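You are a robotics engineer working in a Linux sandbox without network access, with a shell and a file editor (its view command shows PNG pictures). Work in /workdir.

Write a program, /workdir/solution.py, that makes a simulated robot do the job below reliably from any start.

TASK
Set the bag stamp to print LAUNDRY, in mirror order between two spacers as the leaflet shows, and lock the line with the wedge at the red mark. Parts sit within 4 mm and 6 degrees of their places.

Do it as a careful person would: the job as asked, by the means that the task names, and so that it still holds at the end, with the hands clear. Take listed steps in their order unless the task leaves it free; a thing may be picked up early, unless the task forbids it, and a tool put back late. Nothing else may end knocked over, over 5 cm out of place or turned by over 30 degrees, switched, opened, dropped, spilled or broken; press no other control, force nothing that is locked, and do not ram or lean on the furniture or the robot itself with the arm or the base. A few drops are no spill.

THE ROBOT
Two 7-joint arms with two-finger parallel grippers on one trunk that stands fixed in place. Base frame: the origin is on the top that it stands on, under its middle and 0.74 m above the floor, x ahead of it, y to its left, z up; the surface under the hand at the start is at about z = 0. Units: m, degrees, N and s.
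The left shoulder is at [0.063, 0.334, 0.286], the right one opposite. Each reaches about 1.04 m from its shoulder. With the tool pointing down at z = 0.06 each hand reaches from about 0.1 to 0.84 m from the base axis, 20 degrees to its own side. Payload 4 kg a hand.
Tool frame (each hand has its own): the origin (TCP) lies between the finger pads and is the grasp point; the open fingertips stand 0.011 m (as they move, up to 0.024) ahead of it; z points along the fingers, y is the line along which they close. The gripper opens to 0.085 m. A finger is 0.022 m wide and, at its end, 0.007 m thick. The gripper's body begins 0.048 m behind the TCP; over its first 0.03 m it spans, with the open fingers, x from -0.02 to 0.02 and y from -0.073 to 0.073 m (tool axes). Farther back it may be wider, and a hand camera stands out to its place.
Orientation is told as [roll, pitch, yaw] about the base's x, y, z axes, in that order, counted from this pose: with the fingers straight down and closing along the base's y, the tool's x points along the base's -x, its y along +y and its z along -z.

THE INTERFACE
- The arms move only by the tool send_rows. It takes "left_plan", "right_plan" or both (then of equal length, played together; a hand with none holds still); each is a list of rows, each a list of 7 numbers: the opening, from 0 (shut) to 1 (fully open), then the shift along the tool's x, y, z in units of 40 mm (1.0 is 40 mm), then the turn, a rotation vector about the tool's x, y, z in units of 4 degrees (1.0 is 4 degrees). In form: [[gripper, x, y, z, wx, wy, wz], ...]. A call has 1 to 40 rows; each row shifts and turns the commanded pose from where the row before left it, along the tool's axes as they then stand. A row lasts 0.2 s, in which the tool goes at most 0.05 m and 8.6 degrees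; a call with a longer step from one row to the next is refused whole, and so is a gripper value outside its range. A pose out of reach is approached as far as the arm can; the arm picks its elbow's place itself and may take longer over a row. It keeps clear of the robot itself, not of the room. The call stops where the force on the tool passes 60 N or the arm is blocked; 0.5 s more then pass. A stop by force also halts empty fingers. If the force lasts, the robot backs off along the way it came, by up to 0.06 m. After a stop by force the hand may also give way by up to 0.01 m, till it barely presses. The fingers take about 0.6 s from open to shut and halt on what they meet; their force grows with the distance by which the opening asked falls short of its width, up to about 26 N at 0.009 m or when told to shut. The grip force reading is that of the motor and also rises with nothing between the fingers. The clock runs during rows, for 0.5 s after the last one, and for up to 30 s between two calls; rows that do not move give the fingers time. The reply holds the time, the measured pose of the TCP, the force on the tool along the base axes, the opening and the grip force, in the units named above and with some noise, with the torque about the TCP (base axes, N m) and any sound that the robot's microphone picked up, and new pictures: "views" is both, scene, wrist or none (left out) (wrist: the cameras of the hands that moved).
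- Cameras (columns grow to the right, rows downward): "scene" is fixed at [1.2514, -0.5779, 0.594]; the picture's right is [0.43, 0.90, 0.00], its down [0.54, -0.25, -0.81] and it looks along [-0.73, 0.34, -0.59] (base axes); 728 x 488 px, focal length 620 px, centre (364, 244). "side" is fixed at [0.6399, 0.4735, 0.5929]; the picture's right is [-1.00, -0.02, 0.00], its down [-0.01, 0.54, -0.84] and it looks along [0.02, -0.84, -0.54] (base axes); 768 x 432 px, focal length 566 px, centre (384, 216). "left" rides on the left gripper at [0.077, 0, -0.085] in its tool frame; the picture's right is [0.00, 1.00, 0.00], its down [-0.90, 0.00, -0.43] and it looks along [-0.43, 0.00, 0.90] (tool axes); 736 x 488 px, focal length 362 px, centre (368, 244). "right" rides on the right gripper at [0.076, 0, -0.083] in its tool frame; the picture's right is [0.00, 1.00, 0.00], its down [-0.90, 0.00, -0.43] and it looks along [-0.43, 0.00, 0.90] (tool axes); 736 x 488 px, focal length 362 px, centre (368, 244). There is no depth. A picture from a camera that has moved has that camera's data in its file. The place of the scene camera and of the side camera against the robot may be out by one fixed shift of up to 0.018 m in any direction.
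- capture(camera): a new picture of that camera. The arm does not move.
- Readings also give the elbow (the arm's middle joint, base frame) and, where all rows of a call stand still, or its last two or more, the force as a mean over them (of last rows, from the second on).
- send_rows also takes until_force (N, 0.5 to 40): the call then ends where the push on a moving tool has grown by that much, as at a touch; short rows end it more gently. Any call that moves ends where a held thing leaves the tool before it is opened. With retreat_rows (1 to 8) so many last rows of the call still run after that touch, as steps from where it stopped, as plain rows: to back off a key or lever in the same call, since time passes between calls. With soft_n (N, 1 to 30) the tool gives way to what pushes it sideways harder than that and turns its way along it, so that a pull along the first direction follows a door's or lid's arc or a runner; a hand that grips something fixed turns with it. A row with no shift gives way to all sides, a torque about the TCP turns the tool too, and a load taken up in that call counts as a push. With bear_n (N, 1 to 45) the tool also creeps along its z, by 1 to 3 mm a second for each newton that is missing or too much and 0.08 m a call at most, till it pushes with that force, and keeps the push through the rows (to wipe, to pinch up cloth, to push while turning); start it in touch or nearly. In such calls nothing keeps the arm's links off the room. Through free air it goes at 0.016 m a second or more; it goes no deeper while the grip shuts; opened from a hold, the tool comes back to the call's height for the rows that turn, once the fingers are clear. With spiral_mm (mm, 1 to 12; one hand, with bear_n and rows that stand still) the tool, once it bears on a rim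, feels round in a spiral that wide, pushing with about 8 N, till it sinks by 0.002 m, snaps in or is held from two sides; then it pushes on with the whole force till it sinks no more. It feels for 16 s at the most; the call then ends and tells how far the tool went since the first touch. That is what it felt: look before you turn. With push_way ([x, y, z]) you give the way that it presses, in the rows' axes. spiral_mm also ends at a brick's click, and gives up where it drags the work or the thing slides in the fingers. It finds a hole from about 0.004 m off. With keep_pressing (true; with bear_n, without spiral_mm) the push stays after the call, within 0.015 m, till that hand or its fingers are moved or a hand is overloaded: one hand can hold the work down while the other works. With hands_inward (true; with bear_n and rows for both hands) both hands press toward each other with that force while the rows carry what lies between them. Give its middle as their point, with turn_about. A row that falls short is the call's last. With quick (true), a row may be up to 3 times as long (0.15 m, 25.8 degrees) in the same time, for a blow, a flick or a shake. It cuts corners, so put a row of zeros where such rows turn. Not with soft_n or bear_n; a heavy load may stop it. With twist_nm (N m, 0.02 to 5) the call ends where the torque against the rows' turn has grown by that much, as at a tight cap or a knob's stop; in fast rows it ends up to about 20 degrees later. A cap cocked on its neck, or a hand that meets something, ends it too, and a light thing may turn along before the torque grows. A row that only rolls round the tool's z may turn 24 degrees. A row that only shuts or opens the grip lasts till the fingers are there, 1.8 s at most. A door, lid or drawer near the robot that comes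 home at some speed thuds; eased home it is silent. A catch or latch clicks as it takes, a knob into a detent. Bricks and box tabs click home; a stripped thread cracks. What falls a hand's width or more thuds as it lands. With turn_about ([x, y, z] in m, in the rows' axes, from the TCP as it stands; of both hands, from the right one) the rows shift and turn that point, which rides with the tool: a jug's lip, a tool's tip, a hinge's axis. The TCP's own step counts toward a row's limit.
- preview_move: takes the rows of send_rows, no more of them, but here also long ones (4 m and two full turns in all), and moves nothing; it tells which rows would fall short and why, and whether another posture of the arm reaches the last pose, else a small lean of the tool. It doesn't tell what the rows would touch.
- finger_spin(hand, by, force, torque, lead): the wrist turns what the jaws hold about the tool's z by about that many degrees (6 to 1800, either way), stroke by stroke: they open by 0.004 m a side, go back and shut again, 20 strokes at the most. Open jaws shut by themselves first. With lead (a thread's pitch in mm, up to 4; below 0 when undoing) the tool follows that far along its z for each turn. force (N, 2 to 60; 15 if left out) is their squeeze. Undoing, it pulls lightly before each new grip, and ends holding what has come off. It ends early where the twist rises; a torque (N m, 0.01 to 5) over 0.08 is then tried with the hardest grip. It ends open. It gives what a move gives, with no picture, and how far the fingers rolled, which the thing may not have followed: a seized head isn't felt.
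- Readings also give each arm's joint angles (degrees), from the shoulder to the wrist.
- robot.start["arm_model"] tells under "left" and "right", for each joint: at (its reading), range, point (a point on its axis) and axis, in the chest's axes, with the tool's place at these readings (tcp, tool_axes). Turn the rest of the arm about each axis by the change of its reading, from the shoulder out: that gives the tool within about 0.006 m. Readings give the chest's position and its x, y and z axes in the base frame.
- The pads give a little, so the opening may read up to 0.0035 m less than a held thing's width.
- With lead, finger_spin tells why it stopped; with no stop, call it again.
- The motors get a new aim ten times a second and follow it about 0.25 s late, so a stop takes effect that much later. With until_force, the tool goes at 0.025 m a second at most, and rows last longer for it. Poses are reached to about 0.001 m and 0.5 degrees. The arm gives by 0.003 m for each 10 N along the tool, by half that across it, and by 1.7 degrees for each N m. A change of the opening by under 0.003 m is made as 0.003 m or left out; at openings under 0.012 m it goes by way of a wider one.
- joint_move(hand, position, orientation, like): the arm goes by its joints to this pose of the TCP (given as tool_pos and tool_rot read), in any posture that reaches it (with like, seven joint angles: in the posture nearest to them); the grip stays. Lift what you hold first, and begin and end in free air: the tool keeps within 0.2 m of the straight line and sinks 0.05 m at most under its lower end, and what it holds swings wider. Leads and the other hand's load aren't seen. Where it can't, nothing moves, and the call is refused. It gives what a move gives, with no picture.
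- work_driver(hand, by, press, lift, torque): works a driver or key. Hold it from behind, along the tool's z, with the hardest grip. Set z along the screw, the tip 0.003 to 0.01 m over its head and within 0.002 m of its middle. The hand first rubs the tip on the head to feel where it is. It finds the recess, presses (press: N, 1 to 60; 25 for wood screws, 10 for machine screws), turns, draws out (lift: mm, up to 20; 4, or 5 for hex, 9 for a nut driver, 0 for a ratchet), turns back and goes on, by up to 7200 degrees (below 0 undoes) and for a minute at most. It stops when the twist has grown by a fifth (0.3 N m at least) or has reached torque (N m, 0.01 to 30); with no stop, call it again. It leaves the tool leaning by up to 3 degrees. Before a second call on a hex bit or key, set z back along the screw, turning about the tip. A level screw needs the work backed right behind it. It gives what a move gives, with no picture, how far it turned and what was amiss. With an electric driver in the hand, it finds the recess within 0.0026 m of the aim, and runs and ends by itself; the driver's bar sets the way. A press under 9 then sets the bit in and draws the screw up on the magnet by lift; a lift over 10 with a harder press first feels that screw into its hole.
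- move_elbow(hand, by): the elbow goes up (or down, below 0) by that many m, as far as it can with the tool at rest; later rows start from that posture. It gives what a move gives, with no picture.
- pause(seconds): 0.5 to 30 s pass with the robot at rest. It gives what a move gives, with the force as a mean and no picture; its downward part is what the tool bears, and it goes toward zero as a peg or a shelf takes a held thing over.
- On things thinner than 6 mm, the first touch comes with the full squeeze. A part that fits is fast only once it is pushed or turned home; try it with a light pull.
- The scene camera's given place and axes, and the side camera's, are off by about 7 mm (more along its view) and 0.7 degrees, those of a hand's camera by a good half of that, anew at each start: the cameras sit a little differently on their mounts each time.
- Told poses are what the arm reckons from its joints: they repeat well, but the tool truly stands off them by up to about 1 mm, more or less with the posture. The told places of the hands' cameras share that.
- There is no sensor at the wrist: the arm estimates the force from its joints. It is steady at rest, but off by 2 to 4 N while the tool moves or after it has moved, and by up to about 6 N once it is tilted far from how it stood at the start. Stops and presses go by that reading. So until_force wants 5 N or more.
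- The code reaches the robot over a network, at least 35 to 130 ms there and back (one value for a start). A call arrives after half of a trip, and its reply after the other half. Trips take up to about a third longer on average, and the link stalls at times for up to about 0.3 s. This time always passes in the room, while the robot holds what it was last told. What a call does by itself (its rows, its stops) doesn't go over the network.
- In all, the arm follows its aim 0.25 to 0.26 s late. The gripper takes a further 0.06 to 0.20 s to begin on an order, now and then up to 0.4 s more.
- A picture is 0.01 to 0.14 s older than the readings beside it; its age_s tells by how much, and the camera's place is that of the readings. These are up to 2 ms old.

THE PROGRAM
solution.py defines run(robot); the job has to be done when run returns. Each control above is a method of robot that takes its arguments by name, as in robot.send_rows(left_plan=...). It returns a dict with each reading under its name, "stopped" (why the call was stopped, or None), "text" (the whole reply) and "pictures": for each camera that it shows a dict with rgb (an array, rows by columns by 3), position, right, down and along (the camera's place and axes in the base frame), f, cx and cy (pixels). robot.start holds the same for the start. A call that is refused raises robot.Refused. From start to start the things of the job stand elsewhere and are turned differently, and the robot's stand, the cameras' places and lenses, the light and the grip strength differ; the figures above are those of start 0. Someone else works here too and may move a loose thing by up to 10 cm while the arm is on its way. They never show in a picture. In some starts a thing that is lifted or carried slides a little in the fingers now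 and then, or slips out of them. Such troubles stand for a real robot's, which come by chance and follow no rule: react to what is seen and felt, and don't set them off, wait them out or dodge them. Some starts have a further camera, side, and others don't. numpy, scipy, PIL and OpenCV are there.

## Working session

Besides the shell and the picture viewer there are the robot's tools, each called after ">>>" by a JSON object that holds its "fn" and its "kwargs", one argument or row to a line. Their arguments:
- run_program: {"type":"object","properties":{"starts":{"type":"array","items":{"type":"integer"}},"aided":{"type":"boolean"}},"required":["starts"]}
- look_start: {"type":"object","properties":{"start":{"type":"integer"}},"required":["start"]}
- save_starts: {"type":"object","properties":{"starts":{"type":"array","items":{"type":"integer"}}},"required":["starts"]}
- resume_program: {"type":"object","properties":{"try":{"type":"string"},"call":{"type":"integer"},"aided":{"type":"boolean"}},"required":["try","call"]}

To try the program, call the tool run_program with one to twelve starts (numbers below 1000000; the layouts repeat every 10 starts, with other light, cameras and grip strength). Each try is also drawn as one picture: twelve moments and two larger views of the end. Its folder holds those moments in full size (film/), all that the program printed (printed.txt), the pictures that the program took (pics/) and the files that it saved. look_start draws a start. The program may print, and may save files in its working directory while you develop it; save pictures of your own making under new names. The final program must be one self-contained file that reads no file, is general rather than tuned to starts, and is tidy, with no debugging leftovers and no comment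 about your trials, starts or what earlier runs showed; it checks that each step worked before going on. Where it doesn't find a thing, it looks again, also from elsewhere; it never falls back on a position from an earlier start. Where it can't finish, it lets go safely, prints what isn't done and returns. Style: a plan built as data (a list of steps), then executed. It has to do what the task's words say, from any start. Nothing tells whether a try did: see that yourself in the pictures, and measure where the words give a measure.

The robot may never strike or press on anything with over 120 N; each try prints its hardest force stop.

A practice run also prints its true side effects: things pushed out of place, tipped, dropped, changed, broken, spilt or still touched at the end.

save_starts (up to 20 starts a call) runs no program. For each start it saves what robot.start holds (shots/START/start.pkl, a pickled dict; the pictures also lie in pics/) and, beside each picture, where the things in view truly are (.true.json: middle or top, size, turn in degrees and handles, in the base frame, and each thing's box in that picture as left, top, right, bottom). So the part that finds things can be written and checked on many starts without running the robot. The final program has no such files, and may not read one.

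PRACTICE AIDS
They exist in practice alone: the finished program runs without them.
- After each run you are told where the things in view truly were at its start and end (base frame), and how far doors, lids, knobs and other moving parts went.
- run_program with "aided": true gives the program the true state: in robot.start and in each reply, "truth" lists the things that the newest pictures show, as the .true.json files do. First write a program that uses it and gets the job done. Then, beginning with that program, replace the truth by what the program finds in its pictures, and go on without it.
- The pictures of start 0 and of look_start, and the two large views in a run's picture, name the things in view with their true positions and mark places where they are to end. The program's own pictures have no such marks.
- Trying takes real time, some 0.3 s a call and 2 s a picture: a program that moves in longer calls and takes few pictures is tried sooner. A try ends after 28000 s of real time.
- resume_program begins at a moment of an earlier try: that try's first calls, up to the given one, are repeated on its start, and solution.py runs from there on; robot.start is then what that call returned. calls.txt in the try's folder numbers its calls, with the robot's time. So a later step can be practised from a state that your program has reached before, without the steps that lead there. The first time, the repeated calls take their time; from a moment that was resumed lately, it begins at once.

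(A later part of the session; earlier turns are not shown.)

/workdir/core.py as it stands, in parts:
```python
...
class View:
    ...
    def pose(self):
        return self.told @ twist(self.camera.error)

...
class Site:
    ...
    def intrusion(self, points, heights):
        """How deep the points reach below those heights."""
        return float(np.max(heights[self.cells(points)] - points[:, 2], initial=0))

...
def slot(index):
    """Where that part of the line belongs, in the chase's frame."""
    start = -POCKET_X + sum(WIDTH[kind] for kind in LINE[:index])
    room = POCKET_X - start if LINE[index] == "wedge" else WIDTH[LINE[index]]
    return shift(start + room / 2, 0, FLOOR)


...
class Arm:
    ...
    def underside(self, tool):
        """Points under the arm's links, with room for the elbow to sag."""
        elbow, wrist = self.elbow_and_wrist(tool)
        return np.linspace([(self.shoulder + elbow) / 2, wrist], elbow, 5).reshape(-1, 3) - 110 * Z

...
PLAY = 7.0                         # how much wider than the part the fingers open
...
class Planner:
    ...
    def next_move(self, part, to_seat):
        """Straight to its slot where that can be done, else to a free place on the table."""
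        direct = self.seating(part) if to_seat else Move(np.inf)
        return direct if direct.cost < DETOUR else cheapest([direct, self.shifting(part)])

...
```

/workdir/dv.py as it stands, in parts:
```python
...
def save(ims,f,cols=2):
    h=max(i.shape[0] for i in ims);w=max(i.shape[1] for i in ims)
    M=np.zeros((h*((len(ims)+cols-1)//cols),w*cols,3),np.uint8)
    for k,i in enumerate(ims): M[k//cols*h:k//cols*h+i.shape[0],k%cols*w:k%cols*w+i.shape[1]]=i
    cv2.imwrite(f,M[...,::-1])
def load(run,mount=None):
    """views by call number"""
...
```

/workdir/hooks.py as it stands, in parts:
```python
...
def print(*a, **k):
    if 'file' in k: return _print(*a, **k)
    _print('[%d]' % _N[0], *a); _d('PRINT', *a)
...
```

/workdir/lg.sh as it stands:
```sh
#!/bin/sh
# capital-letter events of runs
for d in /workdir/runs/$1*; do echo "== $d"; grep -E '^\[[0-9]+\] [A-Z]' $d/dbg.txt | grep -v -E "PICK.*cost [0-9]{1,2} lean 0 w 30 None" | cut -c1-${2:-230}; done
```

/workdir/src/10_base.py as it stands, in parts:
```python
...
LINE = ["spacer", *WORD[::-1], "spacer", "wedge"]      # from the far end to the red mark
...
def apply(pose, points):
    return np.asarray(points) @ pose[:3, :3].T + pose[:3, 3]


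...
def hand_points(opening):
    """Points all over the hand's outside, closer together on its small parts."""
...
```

```bash
cd /workdir; cat hooks.py xp_fault.py; ./lg.sh 015_start111 200 | grep -v -E "UNFIRM|HOLD" | head -90
```

```text
# ======== dev hooks
import pickle as _pickle, traceback as _tb, copy as _copy, time as _time, re as _re
_LOG = open('dbg.txt', 'w'); _N = [0]; _SNAP = []; _REC = []
def _f(p, n=1): return np.round(p, n).tolist()
def _d(*a): print('[%d]' % _N[0], *a, file=_LOG, flush=True)
class _Rec:
    def __init__(s, robot):
        s._r = robot; s.start = robot.start; s.Refused = robot.Refused; s.log = []; s.last = robot.start; s.truth = None; s.hard = ''
    def __getattr__(s, name):
        f = getattr(s._r, name)
        def call(**kw):
            r = f(**kw); _N[0] += 1
            q = {k: v for k, v in r.items() if k != 'pictures'}
            q['pictures'] = {c: {k: v for k, v in p.items() if k != 'rgb'} | {'png': cv2.imencode('.png', p['rgb'])[1]} for c, p in r.get('pictures', {}).items()}
            s.log.append((name, kw, q))
            if name == 'move_elbow': _d('elbow', _f(kw['by'], 3), s.last['right_elbow'][2], '->', r['right_elbow'][2], 'j3', s.last['right_joint angles'][2], '->', r['right_joint angles'][2], 'tool', _f(1000 * (np.array(r['right_tool_pos']) - s.last['right_tool_pos'])), 'dt', _f(r['t'] - s.last['t']))
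            if 't' in r: s.last = r
            if name == 'capture': s.truth = r.get('truth')
            if r.get('stopped'): _d('stop' if 'as was asked' in r['stopped'] else 'STOPPED', r["stopped"][:70])
            for line in r['text'].split('\n'):
                if line and not line.startswith(('t:', 'left_', 'right_', 'right joints allow', 'left joints allow', 'chest', 'taken', 'stopped', 'truth')) and line != s.hard:
                    _d('TEXT', line[:200])
                    if line.startswith('hardest'): s.hard = line
            return r
        return call
def _true(kind, near):
    best = None
    for t in _REC[0].truth or []:
        n = t['name'].split(); k = n[1].upper() if n[0] == 'letter' else {'spacer': 'spacer', 'locking': 'wedge', 'stamp': 'chase'}.get(n[0])
        if k == kind and (best is None or np.linalg.norm(1000 * np.array(t['centre']) - near) < np.linalg.norm(1000 * np.array(best['centre']) - near)): best = t
    return best
def _vs(t, axes=np.eye(4)):
    mid = apply(t.pose, (t.size[2] + RELIEF * (t.kind in STROKES)) / 2 * Z); b = _true(t.kind, mid)
    return '' if b is None else 'TRUE-est %s tilt %s/%.0f' % (_f((1000 * np.array(b['centre']) - mid) @ axes[:3, :3]), b['tilt'], tilt(t.pose))
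def _wrap(cls, name, after):
    f = getattr(cls, name)
    def g(self, *a, **k):
        before = after(self, a, k, None, None)
        r = f(self, *a, **k); after(self, a, k, r, before if before is not None else 0); return r
    setattr(cls, name, g)
def _confirm(s, a, k, r, b):
    if b is None: return a[0].pose
    o = [t for t in s.things + [s.held] if t and t is not a[0]]
    if len(a[1]) < 2 or not r: _d('confirm' if r else 'CONBEYOND_DOUBT', a[0].kind, r, _f(between(b, a[0].pose)), round(shape_support(a[0], a[1], o), 2), _vs(a[0]) if a[0].kind != 'chase' else '')
def _hold(s, a, k, r, b):
    if b is None:
        t = Thing(s.stock.held.kind, a[0].tool @ s.hold); tr = _vs(t, a[0].tool)
        fit = refine(t, a, s.stock.things, FIRMLY_HELD, a[0].tool); sup = edge_support(fit, a, s.stock.things)
        if sup < BEYOND_DOUBT: _d('UNBEYOND_DOUBT', round(sup, 2), tr)
        return s.hold, sup, tr
    _d('hold' if b[1] >= BEYOND_DOUBT else 'HOLD', s.stock.held.kind, _f(between(b[0], s.hold)), round(b[1], 2), round(edge_support(s.stock.held, a, s.stock.things), 2), b[2], '->', _vs(s.stock.held, a[0].tool))
def _feel(s, a, k, r, b):
    if b is not None: _d('feel' if r < 4.5 else 'FEEL', _f(between(a[-1], s.pose)), _f(s.robot.last['right_contact_force']))
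def _pick(s, a, k, r, b):
    if b is None:
        _d('PICK', a[0].kind, _f(a[0].middle, 0), 'tilt %.0f cost %.0f lean %.0f w %.0f' % (tilt(a[0].pose), a[1].cost, tilt(a[1].pose @ a[1].grip @ POINTING_DOWN), a[1].width), None if a[1].goal is None else (_f(a[1].goal[:3, 3], 0), round(tilt(a[1].goal))), _f(s.arm.posture(a[1].pose @ a[1].grip), 0))
    else: _d('joints', _f(s.arm.robot.last['right_joint angles'], 0), 'w', round(s.arm.opening, 1))
def _count(s, a, k, r, b):
    if b is None: return
    line = [Thing(LINE[i], s.chase.pose @ slot(i)) for i in range(a[1])]; out = []
    for i, m in enumerate(line):
        if i < a[1] - 1 and len(a[0]) < 2 and i != r: continue
        o = [s.chase, *line[:i], *line[i + 1:]]; p = refine(Thing(m.kind, m.pose), a[0], o, IN_POCKET, m.pose)
        out.append('%s %s %.2f %.2f' % (m.kind, _f(between(m.pose, p.pose)[[0, 1, 2, 5]]), edge_support(p, a[0], o), face_support(p, a[0], o)))
    _d('seated' if r == a[1] else 'SEATED', r, 'of', a[1], '; '.join(out))
def _take(s, a, k, r, b):
    if b is None:
        _SNAP.append((_N[0], len(a[0]), a[1], a[2], [(t.kind, t.pose) for t in s.loose], s.chase and s.chase.pose, s.set_count, a[0][0].camera.error, a[0][0].camera.table_warmth)); return {id(t) for t in s.loose}, _time.process_time()
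    _d('TAKE', len(a[0]), 'missing', s.missing, 'new', [(t.kind, _f(t.middle, 0), round(tilt(t.pose)), round(evidence(t, a[0], s.things), 2), _vs(t)) for t in s.loose if id(t) not in b[0]], 'cpu %.0f' % (_time.process_time() - b[1]))
_wrap(Stock, 'confirm', _confirm); _wrap(Job, 'check_hold', _hold); _wrap(Arm, 'feel', _feel); _wrap(Job, 'pick', _pick)
_wrap(Stock, 'count_seated', _count); _wrap(Stock, 'take', _take)
_print = print
def print(*a, **k):
    if 'file' in k: return _print(*a, **k)
    _print('[%d]' % _N[0], *a); _d('PRINT', *a)
_run = run
def run(robot):
    rec = _Rec(robot); _REC.append(rec)
    try:
        _run(rec)
    except Exception:
        print(_tb.format_exc())
    finally:
        _pickle.dump((robot.start, rec.log), open('rec.pkl', 'wb')); _pickle.dump(_SNAP, open('snap.pkl', 'wb'))


# ======== fault injection
_F = {'rng': None, 'left': 5, 'chase': 1}
_carry = Job.carry
def _faulty_carry(self, pose):
    if _F['rng'] is None: _F['rng'] = np.random.default_rng(int(_REC[0].start['pictures']['right']['rgb'].sum()))
    rng, arm, kind = _F['rng'], self.arm, self.stock.held.kind
    p = {'spacer': 0.45, 'wedge': 0.6}.get(kind, 0.25)
    if _F['left'] and rng.random() < p:
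        _F['left'] -= 1
        foot = Thing(kind, pose).corners[:, 2].min()
        arm.travel(shift(z=HOVER) @ arm.aim, pace=12); self.check_grip()
        goal = shift(z=HOVER - foot) @ pose @ inv(self.hold)
        t = rng.uniform(0, 1) if rng.random() < 0.45 else rng.uniform(0.8, 1)
        (l0, y0), (l1, y1) = lean_and_yaw(arm.aim), lean_and_yaw(goal)
        way = arm.way(arm.aim, goal, arm.roll); w = way[min(int(t * len(way)), len(way) - 1)]
        at = frame((1 - t) * arm.aim[:3, 3] + t * goal[:3, 3], w[:3, :3])
        lean = 0
        if rng.random() < 0.5:
            lean = rng.uniform(20, 45) * rng.choice([-1, 1]); tl = shift(z=12) @ at @ turn(lean * Y)
            if np.isfinite(arm.strain(tl)) and tilt(tl @ POINTING_DOWN) < 50 and self.stock.site.risk(apply(tl, hand_points(40.0))) < 1: at = tl
            else: lean = 0
        arm.travel(at, pace=20)
        _d('INJECT drop', kind, 't %.2f lean %.0f' % (t, lean), 'in chase frame', _f(apply(inv(self.stock.chase.pose), arm.position), 0))
        asked = arm.asked; arm.grip(self.width + 14); arm.grip(asked)
        self.busy_at = arm.position
        raise Trouble('injected drop')
    _carry(self, pose)
    if _F['chase'] and self.stock.on_chase(Thing(kind, pose)) and rng.random() < 0.06:
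        _F['chase'] -= 1
        a = rng.uniform(0, 6.28); r = rng.uniform(20, 100); c = self.stock.chase
        c.pose = shift(r * np.cos(a), r * np.sin(a)) @ c.pose @ turn(rng.uniform(-20, 20) * Z)
        _d('INJECT chase belief', round(r))
Job.carry = _faulty_carry
== /workdir/runs/015_start111
[22] TAKE 6 missing [] new [('spacer', [597.0, -439.0, 11.0], 0, 0.83, 'TRUE-est [-1.6, 1.0, 0.0] tilt 0/0'), ('spacer', [613.0, -165.0, 11.0], 0, 0.82, 'TRUE-est [-1.5, 0.4, 0.0] tilt 0/0'), ('wedge'
[34] TAKE 4 missing [] new [] cpu 0
[78] PICK R [817.0, -472.0, 13.0] tilt 0 cost 56 lean 20 w 30 ([565.0, -520.0, 0.0], 0) [68.0, -11.0, 46.0, -30.0]
[124] INJECT drop D t 0.92 lean 0 in chase frame [-6.0, -11.0, 79.0]
[126] PRINT Looking again: injected drop.
[140] TAKE 4 missing [] new [('D', [514.0, -313.0, 28.0], 35, 0.83, 'TRUE-est [-1.1, 0.5, -0.1] tilt 34/35')] cpu 9
[140] PICK D [514.0, -313.0, 28.0] tilt 35 cost 64 lean 0 w 21 ([532.0, -495.0, 0.0], 0) [269.0, 0.0, 38.0, 18.0]
[150] UNBEYOND_DOUBT 0.75 TRUE-est [-1.9, -0.5, 0.9] tilt 2/0
[166] TAKE 4 missing [] new [('D', [533.0, -495.0, 13.0], 0, 0.96, 'TRUE-est [-1.3, 0.4, 0.5] tilt 0/0')] cpu 0
[190] PICK N [765.0, -334.0, 13.0] tilt 0 cost 52 lean 10 w 30 ([565.0, -520.0, 0.0], 0) [79.0, -6.0, 54.0, -32.0]
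[198] INJECT drop N t 0.93 lean -25 in chase frame [-210.0, 14.0, 83.0]
[200] PRINT Looking again: injected drop.
[214] TAKE 4 missing [] new [('N', [517.0, -527.0, 12.0], 90, 0.62, 'TRUE-est [-1.5, 0.6, 0.5] tilt 90/90')] cpu 28
[217] PICK N [517.0, -527.0, 12.0] tilt 90 cost 120 lean 40 w 30 ([442.0, -417.0, 0.0], 0) [350.0, 92.0, 37.0, 158.0]
[220] TEXT the right forearm leant on something, up to 26 N
[221] TEXT the right forearm leant on something, up to 11 N
[222] CONBEYOND_DOUBT N False [0.0, 0.0, 0.0, 0.0, 0.0, 0.0] 0.0 TRUE-est [57.5, -33.4, 0.5] tilt 90/90
[222] PRINT Looking again: the N is not where it was.
[223] TEXT the right forearm leant on something, up to 11 N
[224] TEXT the right forearm leant on something, up to 10 N
[237] TAKE 4 missing [] new [('N', [576.0, -562.0, 12.0], 90, 0.79, 'TRUE-est [-1.0, 1.4, 0.5] tilt 90/90')] cpu 20
[240] PICK N [576.0, -562.0, 12.0] tilt 90 cost 105 lean 40 w 30 ([442.0, -417.0, 0.0], 0) [289.0, 84.0, 36.0, 143.0]
[243] TEXT the right forearm leant on something, up to 5 N
[246] TEXT the right forearm leant on something, up to 6 N
[247] TEXT the right forearm leant on something, up to 15 N
[248] TEXT the right forearm leant on something, up to 6 N
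[270] TAKE 4 missing [] new [('N', [445.0, -418.0, 12.0], 0, 0.94, 'TRUE-est [-1.6, 0.0, 0.5] tilt 0/0')] cpu 1
[280] INJECT drop N t 0.87 lean 39 in chase frame [-11.0, 14.0, 91.0]
[282] PRINT Looking again: injected drop.
[297] TAKE 4 missing [] new [('N', [373.0, -393.0, 12.0], 0, 0.9, 'TRUE-est [-1.9, -0.1, 0.5] tilt 0/0')] cpu 1
[308] INJECT drop N t 0.90 lean 29 in chase frame [-4.0, 16.0, 92.0]
[310] PRINT Looking again: injected drop.
[324] TAKE 4 missing [] new [('N', [500.0, -292.0, 29.0], 57, 0.86, 'TRUE-est [-1.1, 0.7, -0.6] tilt 57/57')] cpu 5
[324] PICK N [500.0, -292.0, 29.0] tilt 57 cost 61 lean 30 w 23 ([532.0, -495.0, 0.0], 0) [130.0, -5.0, 81.0, 8.0]
[351] TAKE 4 missing [] new [('N', [533.0, -496.0, 13.0], 0, 0.94, 'TRUE-est [-1.0, 0.9, 0.5] tilt 0/0')] cpu 1
[364] UNBEYOND_DOUBT 0.68 TRUE-est [-0.1, -1.0, 3.3] tilt 1/0
[426] INJECT drop L t 0.67 lean 24 in chase frame [-37.0, -32.0, 91.0]
[428] PRINT Looking again: injected drop.
[442] TAKE 4 missing [] new [('L', [614.0, -316.0, 15.0], 90, 0.67, 'TRUE-est [-2.1, -0.2, -0.0] tilt 90/90')] cpu 30
[445] PICK L [614.0, -316.0, 15.0] tilt 90 cost 232 lean 10 w 18 ([635.0, -233.0, 15.0], 90) [126.0, -4.0, 64.0, 17.0]
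[472] TAKE 4 missing [] new [('L', [644.0, -222.0, 15.0], 90, 0.88, 'TRUE-est [-1.4, 0.3, -0.0] tilt 90/90')] cpu 6
[472] PICK L [644.0, -222.0, 15.0] tilt 90 cost 232 lean 10 w 18 ([635.0, -233.0, 15.0], 90) [178.0, 12.0, 41.0, -122.0]
[482] UNBEYOND_DOUBT 0.62 TRUE-est [1.3, 1.2, -0.5] tilt 90/90
[484] FEEL [-0.9, -0.1, -5.6, -0.0, -0.1, 0.1] [-1.1, 0.3, 2.1]
[498] TAKE 4 missing [] new [('L', [643.0, -223.0, 15.0], 90, 0.84, 'TRUE-est [-1.5, -0.3, -0.0] tilt 90/90')] cpu 8
[498] PICK L [643.0, -223.0, 15.0] tilt 90 cost 232 lean 10 w 18 ([635.0, -233.0, 15.0], 90) [99.0, -7.0, 67.0, 38.0]
[524] TAKE 4 missing [] new [('L', [643.0, -222.0, 15.0], 90, 0.87, 'TRUE-est [-1.6, -0.2, -0.0] tilt 90/90')] cpu 5
[524] PICK L [643.0, -222.0, 15.0] tilt 90 cost 232 lean 10 w 18 ([635.0, -233.0, 15.0], 90) [179.0, 12.0, 41.0, -122.0]
[534] UNBEYOND_DOUBT 0.75 TRUE-est [0.8, 1.0, -0.1] tilt 90/90
[536] FEEL [-0.5, -0.4, -5.0, -0.1, 0.0, 0.4] [-1.5, 0.3, 1.8]
[550] TAKE 4 missing [] new [('L', [643.0, -223.0, 15.0], 90, 0.84, 'TRUE-est [-1.6, 0.3, -0.0] tilt 90/90')] cpu 5
[550] PICK L [643.0, -223.0, 15.0] tilt 90 cost 232 lean 10 w 18 ([635.0, -233.0, 15.0], 90) [179.0, 12.0, 41.0, -122.0]
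[562] UNBEYOND_DOUBT 0.75 TRUE-est [0.5, 1.4, -0.7] tilt 90/90
[564] FEEL [-0.8, 0.1, -5.4, 0.2, -0.0, -0.0] [-0.6, -0.8, 2.0]
[578] TAKE 4 missing [] new [('L', [643.0, -223.0, 15.0], 90, 0.87, 'TRUE-est [-1.1, 0.3, -0.0] tilt 90/90')] cpu 6
[578] PICK L [643.0, -223.0, 15.0] tilt 90 cost 232 lean 10 w 18 ([635.0, -233.0, 15.0], 90) [100.0, -7.0, 67.0, 38.0]
[604] TAKE 4 missing [] new [('L', [643.0, -222.0, 15.0], 90, 0.83, 'TRUE-est [-1.6, 0.4, -0.0] tilt 90/90')] cpu 7
[604] PICK L [643.0, -222.0, 15.0] tilt 90 cost 232 lean 10 w 18 ([635.0, -233.0, 15.0], 90) [100.0, -7.0, 67.0, 39.0]
[631] TAKE 4 missing [] new [('L', [644.0, -222.0, 15.0], 90, 0.87, 'TRUE-est [-1.5, -0.1, -0.0] tilt 90/90')] cpu 6
[631] PICK L [644.0, -222.0, 15.0] tilt 90 cost 232 lean 10 w 18 ([635.0, -233.0, 15.0], 90) [178.0, 12.0, 41.0, -122.0]
[641] UNBEYOND_DOUBT 0.5 TRUE-est [0.2, 1.6, -0.1] tilt 90/90
[643] FEEL [-0.4, 0.6, -5.6, 0.0, 0.1, -0.1] [-1.9, -0.2, 2.0]
[657] TAKE 4 missing [] new [('L', [641.0, -223.0, 15.0], 90, 0.86, 'TRUE-est [-1.0, -0.4, -0.0] tilt 90/90')] cpu 8
[657] PICK L [641.0, -223.0, 15.0] tilt 90 cost 232 lean 10 w 18 ([635.0, -233.0, 15.0], 90) [180.0, 12.0, 41.0, -121.0]
[669] UNBEYOND_DOUBT 0.62 TRUE-est [0.8, 0.9, -1.1] tilt 90/90
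[671] FEEL [-0.4, 0.4, -5.5, -0.1, -0.2, 0.2] [-1.8, -0.8, 2.7]
[685] TAKE 4 missing [] new [('L', [642.0, -223.0, 15.0], 90, 0.86, 'TRUE-est [-1.6, 0.0, -0.0] tilt 90/90')] cpu 4
[685] PICK L [642.0, -223.0, 15.0] tilt 90 cost 232 lean 10 w 18 ([635.0, -233.0, 15.0], 90) [100.0, -7.0, 67.0, 38.0]
[711] TAKE 4 missing [] new [('L', [644.0, -221.0, 15.0], 90, 0.84, 'TRUE-est [-1.3, 0.3, -0.0] tilt 90/90')] cpu 5
[711] PICK L [644.0, -221.0, 15.0] tilt 90 cost 232 lean 10 w 18 ([635.0, -233.0, 15.0], 90) [177.0, 12.0, 41.0, -122.0]
[721] UNBEYOND_DOUBT 0.62 TRUE-est [0.9, 1.7, -0.6] tilt 90/90
[723] FEEL [-0.6, 0.5, -5.3, 0.0, -0.3, 0.0] [-1.8, -0.2, 2.7]
[737] TAKE 4 missing [] new [('L', [642.0, -223.0, 15.0], 90, 0.88, 'TRUE-est [-0.9, 0.5, -0.0] tilt 90/90')] cpu 7
[737] PICK L [642.0, -223.0, 15.0] tilt 90 cost 232 lean 10 w 18 ([635.0, -233.0, 15.0], 90) [180.0, 12.0, 40.0, -123.0]
[749] UNBEYOND_DOUBT 0.75 TRUE-est [1.1, 1.1, 0.1] tilt 90/90
[765] TAKE 4 missing [] new [('L', [643.0, -223.0, 15.0], 90, 0.82, 'TRUE-est [-1.2, -0.1, -0.0] tilt 90/90')] cpu 6
[765] PICK L [643.0, -223.0, 15.0] tilt 90 cost 232 lean 10 w 18 ([635.0, -233.0, 15.0], 90) [100.0, -7.0, 67.0, 39.0]
[791] TAKE 4 missing [] new [('L', [643.0, -222.0, 15.0], 90, 0.87, 'TRUE-est [-2.0, 0.0, -0.0] tilt 90/90')] cpu 6
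[791] PICK L [643.0, -222.0, 15.0] tilt 90 cost 232 lean 10 w 18 ([635.0, -233.0, 15.0], 90) [178.0, 12.0, 41.0, -122.0]
[798] STOPPED stopped in row 4 (right hand): the held thing left the tool; the comma
[798] PRINT Looking again: the hand was stopped on its way, or lost what it held.
[812] TAKE 4 missing [] new [('L', [644.0, -211.0, 15.0], 90, 0.88, 'TRUE-est [-1.2, -0.4, -0.0] tilt 90/90')] cpu 7
[815] PICK L [644.0, -211.0, 15.0] tilt 90 cost 232 lean 10 w 18 ([635.0, -230.0, 15.0], 90) [97.0, -7.0, 67.0, 39.0]
[841] TAKE 4 missing [] new [('L', [643.0, -219.0, 15.0], 90, 0.87, 'TRUE-est [-1.8, -0.5, -0.0] tilt 90/90')] cpu 6
[841] PICK L [643.0, -219.0, 15.0] tilt 90 cost 232 lean 10 w 18 ([635.0, -230.0, 15.0], 90) [98.0, -7.0, 67.0, 38.0]
[868] TAKE 4 missing [] new [('L', [644.0, -220.0, 15.0], 90, 0.88, 'TRUE-est [-1.2, -0.3, -0.0] tilt 90/90')] cpu 5
[868] PICK L [644.0, -220.0, 15.0] tilt 90 cost 232 lean 10 w 18 ([635.0, -233.0, 15.0], 90) [98.0, -7.0, 67.0, 38.0]
[895] TAKE 4 missing [] new [('L', [644.0, -222.0, 15.0], 90, 0.88, 'TRUE-est [-1.1, 0.3, -0.0] tilt 90/90')] cpu 4
[895] PICK L [644.0, -222.0, 15.0] tilt 90 cost 232 lean 10 w 18 ([635.0, -233.0, 15.0], 90) [178.0, 12.0, 41.0, -122.0]
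```

```bash
cd /workdir; ./lg.sh 015_start127 200 | grep -v -E "UNBEY|HOLD" | head -60; ./lg.sh 015_start114 200 | grep -v -E "UNBEY|HOLD" | head -50; grep -c leant runs/*/dbg.txt | grep -v ":0"
```

```text
== /workdir/runs/015_start127
[25] TAKE 6 missing [] new [('spacer', [542.0, -58.0, 11.0], 0, 0.89, 'TRUE-est [-0.7, 0.7, 0.0] tilt 0/0'), ('spacer', [301.0, -189.0, 11.0], 0, 0.82, 'TRUE-est [-0.9, 0.3, 0.0] tilt 0/0'), ('wedge',
[37] TAKE 4 missing [] new [] cpu 0
[69] INJECT drop Y t 0.95 lean 0 in chase frame [-66.0, -8.0, 81.0]
[71] PRINT Looking again: injected drop.
[85] TAKE 4 missing [] new [('Y', [561.0, -366.0, 28.0], 32, 0.94, 'TRUE-est [-0.0, -0.0, 0.2] tilt 31/32')] cpu 7
[85] PICK Y [561.0, -366.0, 28.0] tilt 32 cost 72 lean 1 w 25 ([590.0, -490.0, 0.0], 0) [223.0, 0.0, 45.0, -114.0]
[99] FEEL [2.4, -0.6, -4.3, -0.1, -0.0, -0.3] [-0.8, 0.5, 0.5]
[113] TAKE 4 missing [] new [('Y', [590.0, -490.0, 13.0], 0, 0.97, 'TRUE-est [-0.2, 1.0, 0.5] tilt 0/0')] cpu 0
[124] INJECT chase belief 52
[126] CONBEYOND_DOUBT chase False [0.0, 0.0, 0.0, 0.0, 0.0, 0.0] 0.03 
[126] PRINT Looking again: the chase is not where it was.
[131] FEEL [0.1, -0.1, -9.9, 0.0, -0.0, 0.0] [-1.3, 1.2, -1.6]
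[145] TAKE 4 missing [] new [('Y', [635.0, -438.0, 12.0], 0, 0.96, 'TRUE-est [0.0, 0.5, 0.5] tilt 0/0')] cpu 1
[157] CONBEYOND_DOUBT chase False [0.0, 0.0, 0.0, 0.0, 0.0, 0.0] 0.05 
[157] TAKE 4 missing [] new [] cpu 2
[211] INJECT drop D t 0.84 lean 0 in chase frame [13.0, -14.0, 79.0]
[213] PRINT Looking again: injected drop.
[227] TAKE 4 missing [] new [('D', [507.0, -335.0, 31.0], 72, 0.89, 'TRUE-est [-0.4, 0.1, 0.2] tilt 72/72')] cpu 8
[227] PICK D [507.0, -335.0, 31.0] tilt 72 cost 78 lean 35 w 21 ([667.0, -220.0, 0.0], 0) [154.0, 21.0, 77.0, -61.0]
[232] FEEL [-8.1, 4.0, -14.0, 0.4, -0.1, -0.2] [1.6, 3.3, 0.3]
[232] PRINT Looking again: the fingers met something beside the D.
[246] TAKE 4 missing [] new [('D', [507.0, -335.0, 30.0], 69, 0.88, 'TRUE-est [-0.7, 0.4, 0.2] tilt 68/69')] cpu 7
[246] PICK D [507.0, -335.0, 30.0] tilt 69 cost 74 lean 33 w 21 ([667.0, -220.0, 0.0], 0) [183.0, 25.0, 70.0, 120.0]
[253] PRINT Looking again: the fingers missed the D.
[267] TAKE 4 missing [] new [('D', [501.0, -326.0, 29.0], 37, 0.89, 'TRUE-est [-0.4, 0.7, -0.5] tilt 37/37')] cpu 6
[267] PICK D [501.0, -326.0, 29.0] tilt 37 cost 57 lean 20 w 21 ([590.0, -490.0, 0.0], 0) [290.0, 32.0, 39.0, -56.0]
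[294] TAKE 4 missing [] new [('D', [591.0, -490.0, 12.0], 0, 0.96, 'TRUE-est [0.1, 0.1, 0.5] tilt 0/0')] cpu 0
[326] INJECT drop N t 0.98 lean 0 in chase frame [-4.0, -2.0, 79.0]
[328] PRINT Looking again: injected drop.
[342] TAKE 4 missing [] new [('N', [502.0, -325.0, 28.0], 90, 0.81, 'TRUE-est [-0.3, 0.3, 0.4] tilt 90/90')] cpu 7
[342] PICK N [502.0, -325.0, 28.0] tilt 90 cost 266 lean 10 w 25 ([601.0, -484.0, 11.0], 90) [326.0, 18.0, 26.0, -112.0]
[352] INJECT drop N t 0.95 lean -35 in chase frame [-140.0, 75.0, 96.0]
[354] PRINT Looking again: injected drop.
[368] TAKE 4 missing [] new [('N', [554.0, -425.0, 15.0], 90, 0.89, 'TRUE-est [0.1, 0.5, -0.0] tilt 90/90')] cpu 5
[371] PICK N [554.0, -425.0, 15.0] tilt 90 cost 238 lean 10 w 23 ([601.0, -484.0, 15.0], 90) [186.0, -6.0, 55.0, 25.0]
[380] INJECT drop N t 0.81 lean 0 in chase frame [-145.0, 81.0, 75.0]
[382] PRINT Looking again: injected drop.
[396] TAKE 4 missing [] new [('N', [585.0, -467.0, 15.0], 90, 0.86, 'TRUE-est [-0.2, 0.6, 0.0] tilt 90/90')] cpu 7
[399] PICK N [585.0, -467.0, 15.0] tilt 90 cost 114 lean 50 w 23 ([667.0, -220.0, 0.0], 0) [327.0, 99.0, 47.0, -16.0]
[403] TEXT the right forearm leant on something, up to 7 N
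[404] TEXT the right wrist leant on something, up to 9 N
[427] TAKE 4 missing [] new [('N', [668.0, -219.0, 13.0], 0, 0.96, 'TRUE-est [0.1, 0.2, 0.5] tilt 0/0')] cpu 1
[535] SEATED 8 of 9 spacer [0.2, -0.5, 0.3, -0.1] 0.95 1.00
[563] FEEL [0.3, -0.1, -14.6, 0.1, 0.1, -0.0] [0.8, 1.1, 0.5]
[571] PRINT The stamp is set to print LAUNDRY and locked.
== /workdir/runs/015_start114
[22] TAKE 6 missing [] new [('spacer', [621.0, -133.0, 11.0], 0, 0.83, 'TRUE-est [-0.2, 0.4, 0.0] tilt 0/0'), ('spacer', [349.0, -132.0, 11.0], 0, 0.81, 'TRUE-est [-0.1, 0.8, 0.0] tilt 0/0'), ('wedge'
[34] TAKE 4 missing [] new [] cpu 0
[41] STOPPED stopped in row 4 (right hand): the held thing left the tool; the comma
[41] PRINT Looking again: the hand was stopped on its way, or lost what it held.
[55] TAKE 4 missing [] new [('spacer', [372.0, -95.0, 7.0], 90, 0.78, 'TRUE-est [-1.1, 0.2, 0.0] tilt 90/90')] cpu 30
[66] INJECT drop spacer t 0.96 lean -37 in chase frame [-80.0, 8.0, 92.0]
[68] PRINT Looking again: injected drop.
[82] TAKE 4 missing [] new [('spacer', [456.0, -229.0, 27.0], 30, 0.89, 'TRUE-est [-0.6, 0.4, 0.1] tilt 31/30')] cpu 4
[82] PICK spacer [456.0, -229.0, 27.0] tilt 30 cost 55 lean 13 w 14 ([640.0, -222.0, 0.0], 0) [377.0, 34.0, 17.0, 42.0]
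[109] TAKE 4 missing [] new [('spacer', [641.0, -223.0, 11.0], 0, 0.83, 'TRUE-est [-0.7, 1.0, 0.0] tilt 0/0')] cpu 1
[142] INJECT chase belief 64
[144] CONBEYOND_DOUBT chase False [0.0, 0.0, 0.0, 0.0, 0.0, 0.0] 0.04 
[144] PRINT Looking again: the chase is not where it was.
[148] PRINT Looking again: something lies where the Y was to be set down.
[153] FEEL [0.1, -0.6, -9.9, 0.1, -0.1, -0.2] [0.4, -0.5, 0.6]
[168] CONBEYOND_DOUBT chase False [0.0, 0.0, 0.0, 0.0, 0.0, 0.0] 0.07 
[168] TAKE 4 missing ['chase'] new [('Y', [640.0, -223.0, 12.0], 0, 0.97, 'TRUE-est [-0.5, 0.7, 0.5] tilt 0/0')] cpu 2
[180] TAKE 4 missing [] new [] cpu 2
[191] INJECT drop Y t 0.98 lean 25 in chase frame [-64.0, 3.0, 92.0]
[193] PRINT Looking again: injected drop.
[207] TAKE 4 missing [] new [('Y', [462.0, -250.0, 28.0], 61, 0.93, 'TRUE-est [-0.4, 0.3, 0.1] tilt 60/61')] cpu 7
[207] PICK Y [462.0, -250.0, 28.0] tilt 61 cost 82 lean 10 w 25 ([585.0, -125.0, 0.0], 0) [375.0, 15.0, 15.0, 36.0]
[215] STOPPED stopped in row 12 (right hand): the held thing left the tool; the comm
[215] PRINT Looking again: the hand was stopped on its way, or lost what it held.
[230] TAKE 4 missing [] new [('Y', [581.0, -113.0, 15.0], 90, 0.69, 'TRUE-est [-0.4, 0.6, 0.0] tilt 90/90')] cpu 30
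[233] PICK Y [581.0, -113.0, 15.0] tilt 90 cost 232 lean 10 w 25 ([633.0, -233.0, 15.0], 90) [124.0, 7.0, 63.0, -32.0]
[260] TAKE 4 missing [] new [('Y', [641.0, -222.0, 15.0], 90, 0.9, 'TRUE-est [-0.3, 0.6, 0.0] tilt 90/90')] cpu 6
[260] PICK Y [641.0, -222.0, 15.0] tilt 90 cost 232 lean 10 w 25 ([633.0, -233.0, 15.0], 90) [102.0, -7.0, 66.0, 38.0]
[286] TAKE 4 missing [] new [('Y', [641.0, -223.0, 15.0], 90, 0.89, 'TRUE-est [-0.2, 0.9, 0.0] tilt 90/90')] cpu 6
[286] PICK Y [641.0, -223.0, 15.0] tilt 90 cost 232 lean 10 w 25 ([633.0, -233.0, 15.0], 90) [181.0, 12.0, 40.0, 57.0]
[313] TAKE 4 missing [] new [('Y', [641.0, -222.0, 15.0], 90, 0.9, 'TRUE-est [-0.5, 0.2, 0.0] tilt 90/90')] cpu 7
[313] PICK Y [641.0, -222.0, 15.0] tilt 90 cost 232 lean 10 w 25 ([633.0, -233.0, 15.0], 90) [181.0, 12.0, 40.0, 57.0]
[340] TAKE 4 missing [] new [('Y', [641.0, -223.0, 15.0], 90, 0.89, 'TRUE-est [-0.8, 0.8, 0.0] tilt 90/90')] cpu 5
[340] PICK Y [641.0, -223.0, 15.0] tilt 90 cost 232 lean 10 w 25 ([633.0, -233.0, 15.0], 90) [101.0, 7.0, 67.0, -38.0]
[348] INJECT drop Y t 0.08 lean 0 in chase frame [25.0, 168.0, 74.0]
[350] PRINT Looking again: injected drop.
[364] TAKE 4 missing [] new [('Y', [683.0, -214.0, 15.0], 90, 0.92, 'TRUE-est [-0.0, 0.3, 0.0] tilt 90/90')] cpu 6
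[367] PICK Y [683.0, -214.0, 15.0] tilt 90 cost 73 lean 50 w 25 ([640.0, -222.0, 0.0], 0) [193.0, -72.0, 53.0, 43.0]
[376] STOPPED stopped in row 10 (right hand): the held thing left the tool; the comm
[376] PRINT Looking again: the hand was stopped on its way, or lost what it held.
[391] TAKE 4 missing [] new [('Y', [612.0, -280.0, 12.0], 90, 0.82, 'TRUE-est [-0.9, 0.2, 0.5] tilt 90/90')] cpu 6
[394] PICK Y [612.0, -280.0, 12.0] tilt 90 cost 231 lean 0 w 25 ([630.0, -215.0, 12.0], 90) [179.0, 0.0, 47.0, 53.0]
[420] TAKE 4 missing [] new [('Y', [641.0, -222.0, 12.0], 90, 0.83, 'TRUE-est [-0.8, 0.6, 0.5] tilt 90/90')] cpu 6
[420] PICK Y [641.0, -222.0, 12.0] tilt 90 cost 231 lean 0 w 25 ([630.0, -215.0, 12.0], 90) [142.0, 0.0, 52.0, 45.0]
[447] TAKE 4 missing [] new [('Y', [641.0, -222.0, 12.0], 90, 0.85, 'TRUE-est [-0.1, 1.0, 0.5] tilt 90/90')] cpu 6
[447] PICK Y [641.0, -222.0, 12.0] tilt 90 cost 231 lean 0 w 25 ([630.0, -215.0, 12.0], 90) [142.0, -0.0, 52.0, 46.0]
[475] TAKE 4 missing [] new [('Y', [642.0, -223.0, 12.0], 90, 0.83, 'TRUE-est [-0.4, 1.3, 0.5] tilt 90/90')] cpu 5
[475] PICK Y [642.0, -223.0, 12.0] tilt 90 cost 231 lean 0 w 25 ([630.0, -215.0, 12.0], 90) [142.0, -0.0, 52.0, 46.0]
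[502] TAKE 4 missing [] new [('Y', [641.0, -223.0, 12.0], 90, 0.85, 'TRUE-est [-0.8, 0.7, 0.5] tilt 90/90')] cpu 7
runs/008_start105/dbg.txt:4
runs/015_start111/dbg.txt:8
runs/015_start127/dbg.txt:2
```

```bash
cd /workdir; cat dv.py t_h.py
```

```text
"""offline helpers"""
import pickle,cv2,numpy as np,importlib,sys,glob
def build():
    src=''.join(open(f).read() for f in sorted(glob.glob('/workdir/src/*.py')))
    open('/workdir/core.py','w').write(src)
build()
from core import *
import core
def draw(view,things,scale=1,grip=False,color=(0,255,0)):
    im=cv2.resize(view.rgb,None,fx=scale,fy=scale,interpolation=cv2.INTER_CUBIC)
    if grip:
        g=np.stack(np.meshgrid(np.arange(0,736,3),np.arange(0,488,3)),-1).reshape(-1,2)
        P=apply(view.pose,np.c_[(g-view.centre)/view.focal,np.ones(len(g))]*300)
        for u in g[~view.shows(P)]: im[int(u[1]*scale),int(u[0]*scale)]=(255,0,255)
    for t in things:
        i,px,n=view.edges(t,things)
        if not len(i): continue
        o=view.find_edges(px,n,t.shape.cues[i],2)
        for p,e,nn in zip(px,o,n):
            c=color if abs(e)<1.2 else (255,0,0)
            q=tuple(np.round(((p+.5)*scale-.5)*16).astype(int))
            cv2.circle(im,q,16 if scale>1 else 8,c,-1,cv2.LINE_AA,4)
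    return im
def save(ims,f,cols=2):
    h=max(i.shape[0] for i in ims);w=max(i.shape[1] for i in ims)
    M=np.zeros((h*((len(ims)+cols-1)//cols),w*cols,3),np.uint8)
    for k,i in enumerate(ims): M[k//cols*h:k//cols*h+i.shape[0],k%cols*w:k%cols*w+i.shape[1]]=i
    cv2.imwrite(f,M[...,::-1])
def load(run,mount=None):
    """views by call number"""
    start,log=pickle.load(open(glob.glob(f'/workdir/runs/{run}*/rec.pkl')[0],'rb'))
    last=start;out={}
    tool=frame(1000*np.array(last['right_tool_pos']),Rotation.from_euler('xyz',last['right_tool_rot'],degrees=True).as_matrix())@POINTING_DOWN
    mount=mount or Camera(inv(tool)@told_camera(start['pictures']['right']))
    for n,(name,kw,r) in enumerate(log,1):
        if 't' in r: last=r
        if 'right' in r['pictures']:
            p=dict(r['pictures']['right']);p['rgb']=cv2.imdecode(p['png'],1)
            tool=frame(1000*np.array(last['right_tool_pos']),Rotation.from_euler('xyz',last['right_tool_rot'],degrees=True).as_matrix())@POINTING_DOWN
            out[n]=View(p,mount,1000*last['right_grip_width']);out[n].truth=r.get('truth');out[n].n=n
    return out,start,log
def truths(truth):
    out = []
    for t in truth:
        n = t['name'].split()
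        k = n[1].upper() if n[0] == 'letter' else {'spacer': 'spacer', 'locking': 'wedge', 'stamp': 'chase'}.get(n[0])
        if k and k in SHAPES: out.append(Thing(k, standing(t['centre'][0] * 1000, t['centre'][1] * 1000, t['yaw'])))
    return out
def alltruth(V):
    d={}
    for v in V.values():
        for t in v.truth or []: d[(t['name'],tuple(t['centre']))]=t
    return list(d.values())
SURV=(0,2,3,4,5,6,7,8,11,15)
def fmt(p,n=1): return np.round(p,n).tolist()
def loadrun(run):
    V,st,log=load(run); snap=pickle.load(open(glob.glob(f'/workdir/runs/{run}*/snap.pkl')[0],'rb'))
    cam=next(iter(V.values())).camera; cam.error,cam.table_warmth=snap[-1][-2:]
    return V,st,log,snap
def crop(view,things,pt,size=500,scale=2):
    c=view.project(np.asarray(pt,float))*scale
    return cv2.getRectSubPix(draw(view,things,scale),(size,size),(float(c[0]),float(c[1])))
from dv import *
import time,sys
S=pickle.load(open('stocks.pkl','rb')); rng=np.random.default_rng(int(sys.argv[1]))
keys=list(S)
for kind,idx in (('spacer',0),('R',2),('L',7),('spacer',8),('wedge',9)):
  for where in ('table','pocket','rim','top'):
    if where=='top' and idx<2: continue
    out=[];t0=time.time()
    for a,att in enumerate(ATTITUDES):
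        res=[]
        for rep in range(3):
            arm,stock=pickle.loads(pickle.dumps(S[keys[rng.integers(len(keys))]]))
            for k in LINE[:idx+1]:
                p=next(p for p in stock.loose if p.kind==k); stock.loose.remove(p)
            stock.set_count=idx
            for tr in range(200):
                C=stock.chase.pose
                if where=='table':
                    t=rng.uniform(); xy=t*p.middle+(1-t)*apply(C@slot(idx),np.zeros(3)); q=laid_down(kind,turn(rng.uniform(0,360)*Z)@att,xy+rng.normal(size=3)*15)
                elif where=='pocket':
                    q=laid_down(kind,turn((heading(C)+90*rng.integers(4))*Z)@att,apply(C@slot(idx),[rng.uniform(0,30),0,0]),FLOOR)
                elif where=='rim':
                    q=laid_down(kind,turn(rng.uniform(0,360)*Z)@att,apply(C@slot(idx),[rng.uniform(-30,30),rng.choice([-21,21]),0]),RIM)
                else:
                    q=laid_down(kind,turn(rng.uniform(0,360)*Z)@att,apply(C@slot(idx-1),[rng.uniform(-20,0),0,0]),FLOOR+27)
                pts=apply(q.pose,(np.array(list(itertools.product(np.linspace(-.5,.5,5),repeat=3)))+Z/2)*q.size)
                if min(t.distance(pts).min() for t in stock.things)>-0.05 and (where!='table' or stock.site.small[stock.site.cells(pts)].max()==0): break
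            else: res.append('-'); continue
            stock.loose.append(q); mv=Planner(arm,stock).next_move(q,True)
            res.append('X' if not np.isfinite(mv.cost) else '%.0f%s'%(mv.cost,'' if mv.goal is None else '^' if quarter_turns_from_upright(kind,mv.goal)<quarter_turns_from_upright(kind,q.pose)-.1 else '='))
        out.append(' '.join(res))
    print(kind,idx,where,' | '.join(out),'t%.0f'%(time.time()-t0),flush=True)
```

```bash
cd /workdir; grep -l "stocks.pkl" *.py; cat > t_q.py <<'E'
from dv import *
S=pickle.load(open('stocks.pkl','rb'))
print(list(S))
ims=[]
for key,(arm,stock) in S.items():
    print(key, arm.upper_arm, arm.forearm, arm.hand, arm.shoulder)
    site=stock.site
    im=np.hstack([cv2.applyColorMap((h[::-1]/275*255).astype(np.uint8),cv2.COLORMAP_JET)[...,::-1] for h in (site.heights,site.likely)])
    ims.append(im)
    P=Planner(arm,stock); out=[]
    for i,k in enumerate(LINE):
        stock.set_count=i
        opts=[(P.next_move(p,True),p) for p in stock.loose if p.kind==k]
        mv,p=min(opts,key=lambda o:o[0].cost); stock.loose.remove(p)
        tool=mv.pose@mv.grip
        pts=apply(tool,hand_points(mv.width+PLAY))
        t2=stock.chase.pose@slot(i)@mv.grip if mv.goal is None else mv.goal@mv.grip
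        out.append('%s %.0f(%.0f,%.0f|%.0f,%.0f)'%(k,mv.cost,site.intrusion(pts,site.likely),site.intrusion(arm.underside(tool),site.likely),site.intrusion(apply(t2,hand_points(mv.width+PLAY)),site.likely),site.intrusion(arm.underside(t2),site.likely)))
    print('  ',' '.join(out))
save(ims[:6],'v/a.png',2)
E
python t_q.py
```

```text
t_a.py
t_h.py
t_s.py
[0, 2, 3, 4, 5, 6, 7, 8, 11, 15]
0 420.7907793666585 314.4748320613273 309.5002100160838 [  60.  -330.2  285.8]
   spacer 0(0,0|0,0) Y 52(0,0|0,0) R 1(5,0|0,0) D 1(0,0|0,0) N 60(0,0|0,0) U 1(0,0|0,0) A 1(0,0|0,0) L 56(0,0|0,0) spacer 0(0,0|0,0) wedge 51(0,0|0,0)
2 421.02111586000063 314.3663627044089 309.7016790396849 [  60.1 -330.   285.8]
   spacer 0(0,0|0,0) Y 1(0,0|0,0) R 56(0,0|0,0) D 11(47,0|0,0) N 55(0,0|0,0) U 1(0,0|0,0) A 1(0,0|0,0) L 1(0,0|0,0) spacer 6(20,0|0,0) wedge 0(0,0|0,0)
3 420.9293171068036 314.46546710251033 309.40058177062303 [  59.9 -330.1  285.8]
   spacer 0(0,0|0,0) Y 0(0,0|0,0) R 56(0,0|0,0) D 4(13,0|0,0) N 1(0,0|0,0) U 6(31,0|0,0) A 2(0,0|0,0) L 5(13,0|0,0) spacer 0(0,0|0,0) wedge 0(0,0|0,0)
4 420.9017343751389 314.4046119254614 309.50054927253353 [  60.1 -330.   285.8]
   spacer 0(0,0|0,0) Y 1(0,0|0,0) R 53(0,0|0,0) D 1(0,0|0,0) N 1(0,0|0,0) U 1(0,0|0,0) A 1(0,0|0,0) L 52(0,0|0,0) spacer 3(16,0|0,0) wedge 1(0,0|0,0)
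5 420.84324872807457 314.3842553309564 309.60059754464294 [  60.  -330.   285.9]
   spacer 12(55,0|0,0) Y 3(0,0|0,0) R 67(0,0|0,0) D 1(5,0|0,0) N 1(0,0|0,0) U 4(0,0|0,0) A 1(5,0|0,0) L 52(0,0|0,0) spacer 57(10,0|0,0) wedge 5(0,0|0,0)
6 420.94268018341876 314.3764145097402 309.6004037465068 [  59.9 -330.1  285.9]
   spacer 1(0,0|0,0) Y 56(0,0|0,0) R 1(0,0|0,0) D 1(0,0|0,0) N 0(0,0|0,0) U 0(0,0|0,0) A 13(59,0|0,0) L 2(0,0|0,0) spacer 1(0,0|0,0) wedge 1(0,0|0,0)
7 420.99008301859084 314.5110967835634 309.4002908854483 [  60.  -329.9  285.8]
   spacer 1(0,0|0,0) Y 0(0,0|0,0) R 2(8,0|0,0) D 9(0,0|0,0) N 0(0,0|0,0) U 6(0,0|0,0) A 0(0,0|0,0) L 4(0,0|0,0) spacer 3(0,0|0,0) wedge 1(0,0|0,0)
8 420.8498425804625 314.3521910214719 309.4003232060367 [  60.  -330.   285.7]
   spacer 1(0,0|0,0) Y 1(0,0|0,0) R 9(0,0|0,0) D 1(0,0|0,0) N 0(0,0|0,0) U 10(47,0|0,0) A 1(0,0|0,0) L 60(0,0|0,0) spacer 1(0,0|0,0) wedge 8(40,0|0,0)
11 420.9029104199684 314.37649403223514 309.8025823004062 [  60.1 -329.9  285.9]
   spacer 1(0,0|0,0) Y 1(0,0|0,0) R 56(0,0|0,0) D 0(0,0|0,0) N 52(0,0|0,0) U 1(0,0|0,0) A 1(0,0|0,0) L 1(0,0|0,0) spacer 1(0,0|0,0) wedge 0(0,0|0,0)
15 420.8911498237995 314.3824899704181 309.60027454768186 [  60.1 -330.1  285.9]
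   spacer 11(51,0|0,0) Y 4(0,0|0,0) R 67(0,0|0,0) D 1(5,0|0,0) N 1(0,0|0,0) U 3(0,0|0,0) A 1(1,0|0,0) L 52(0,0|0,0) spacer 56(6,0|0,0) wedge 4(0,0|0,0)
```

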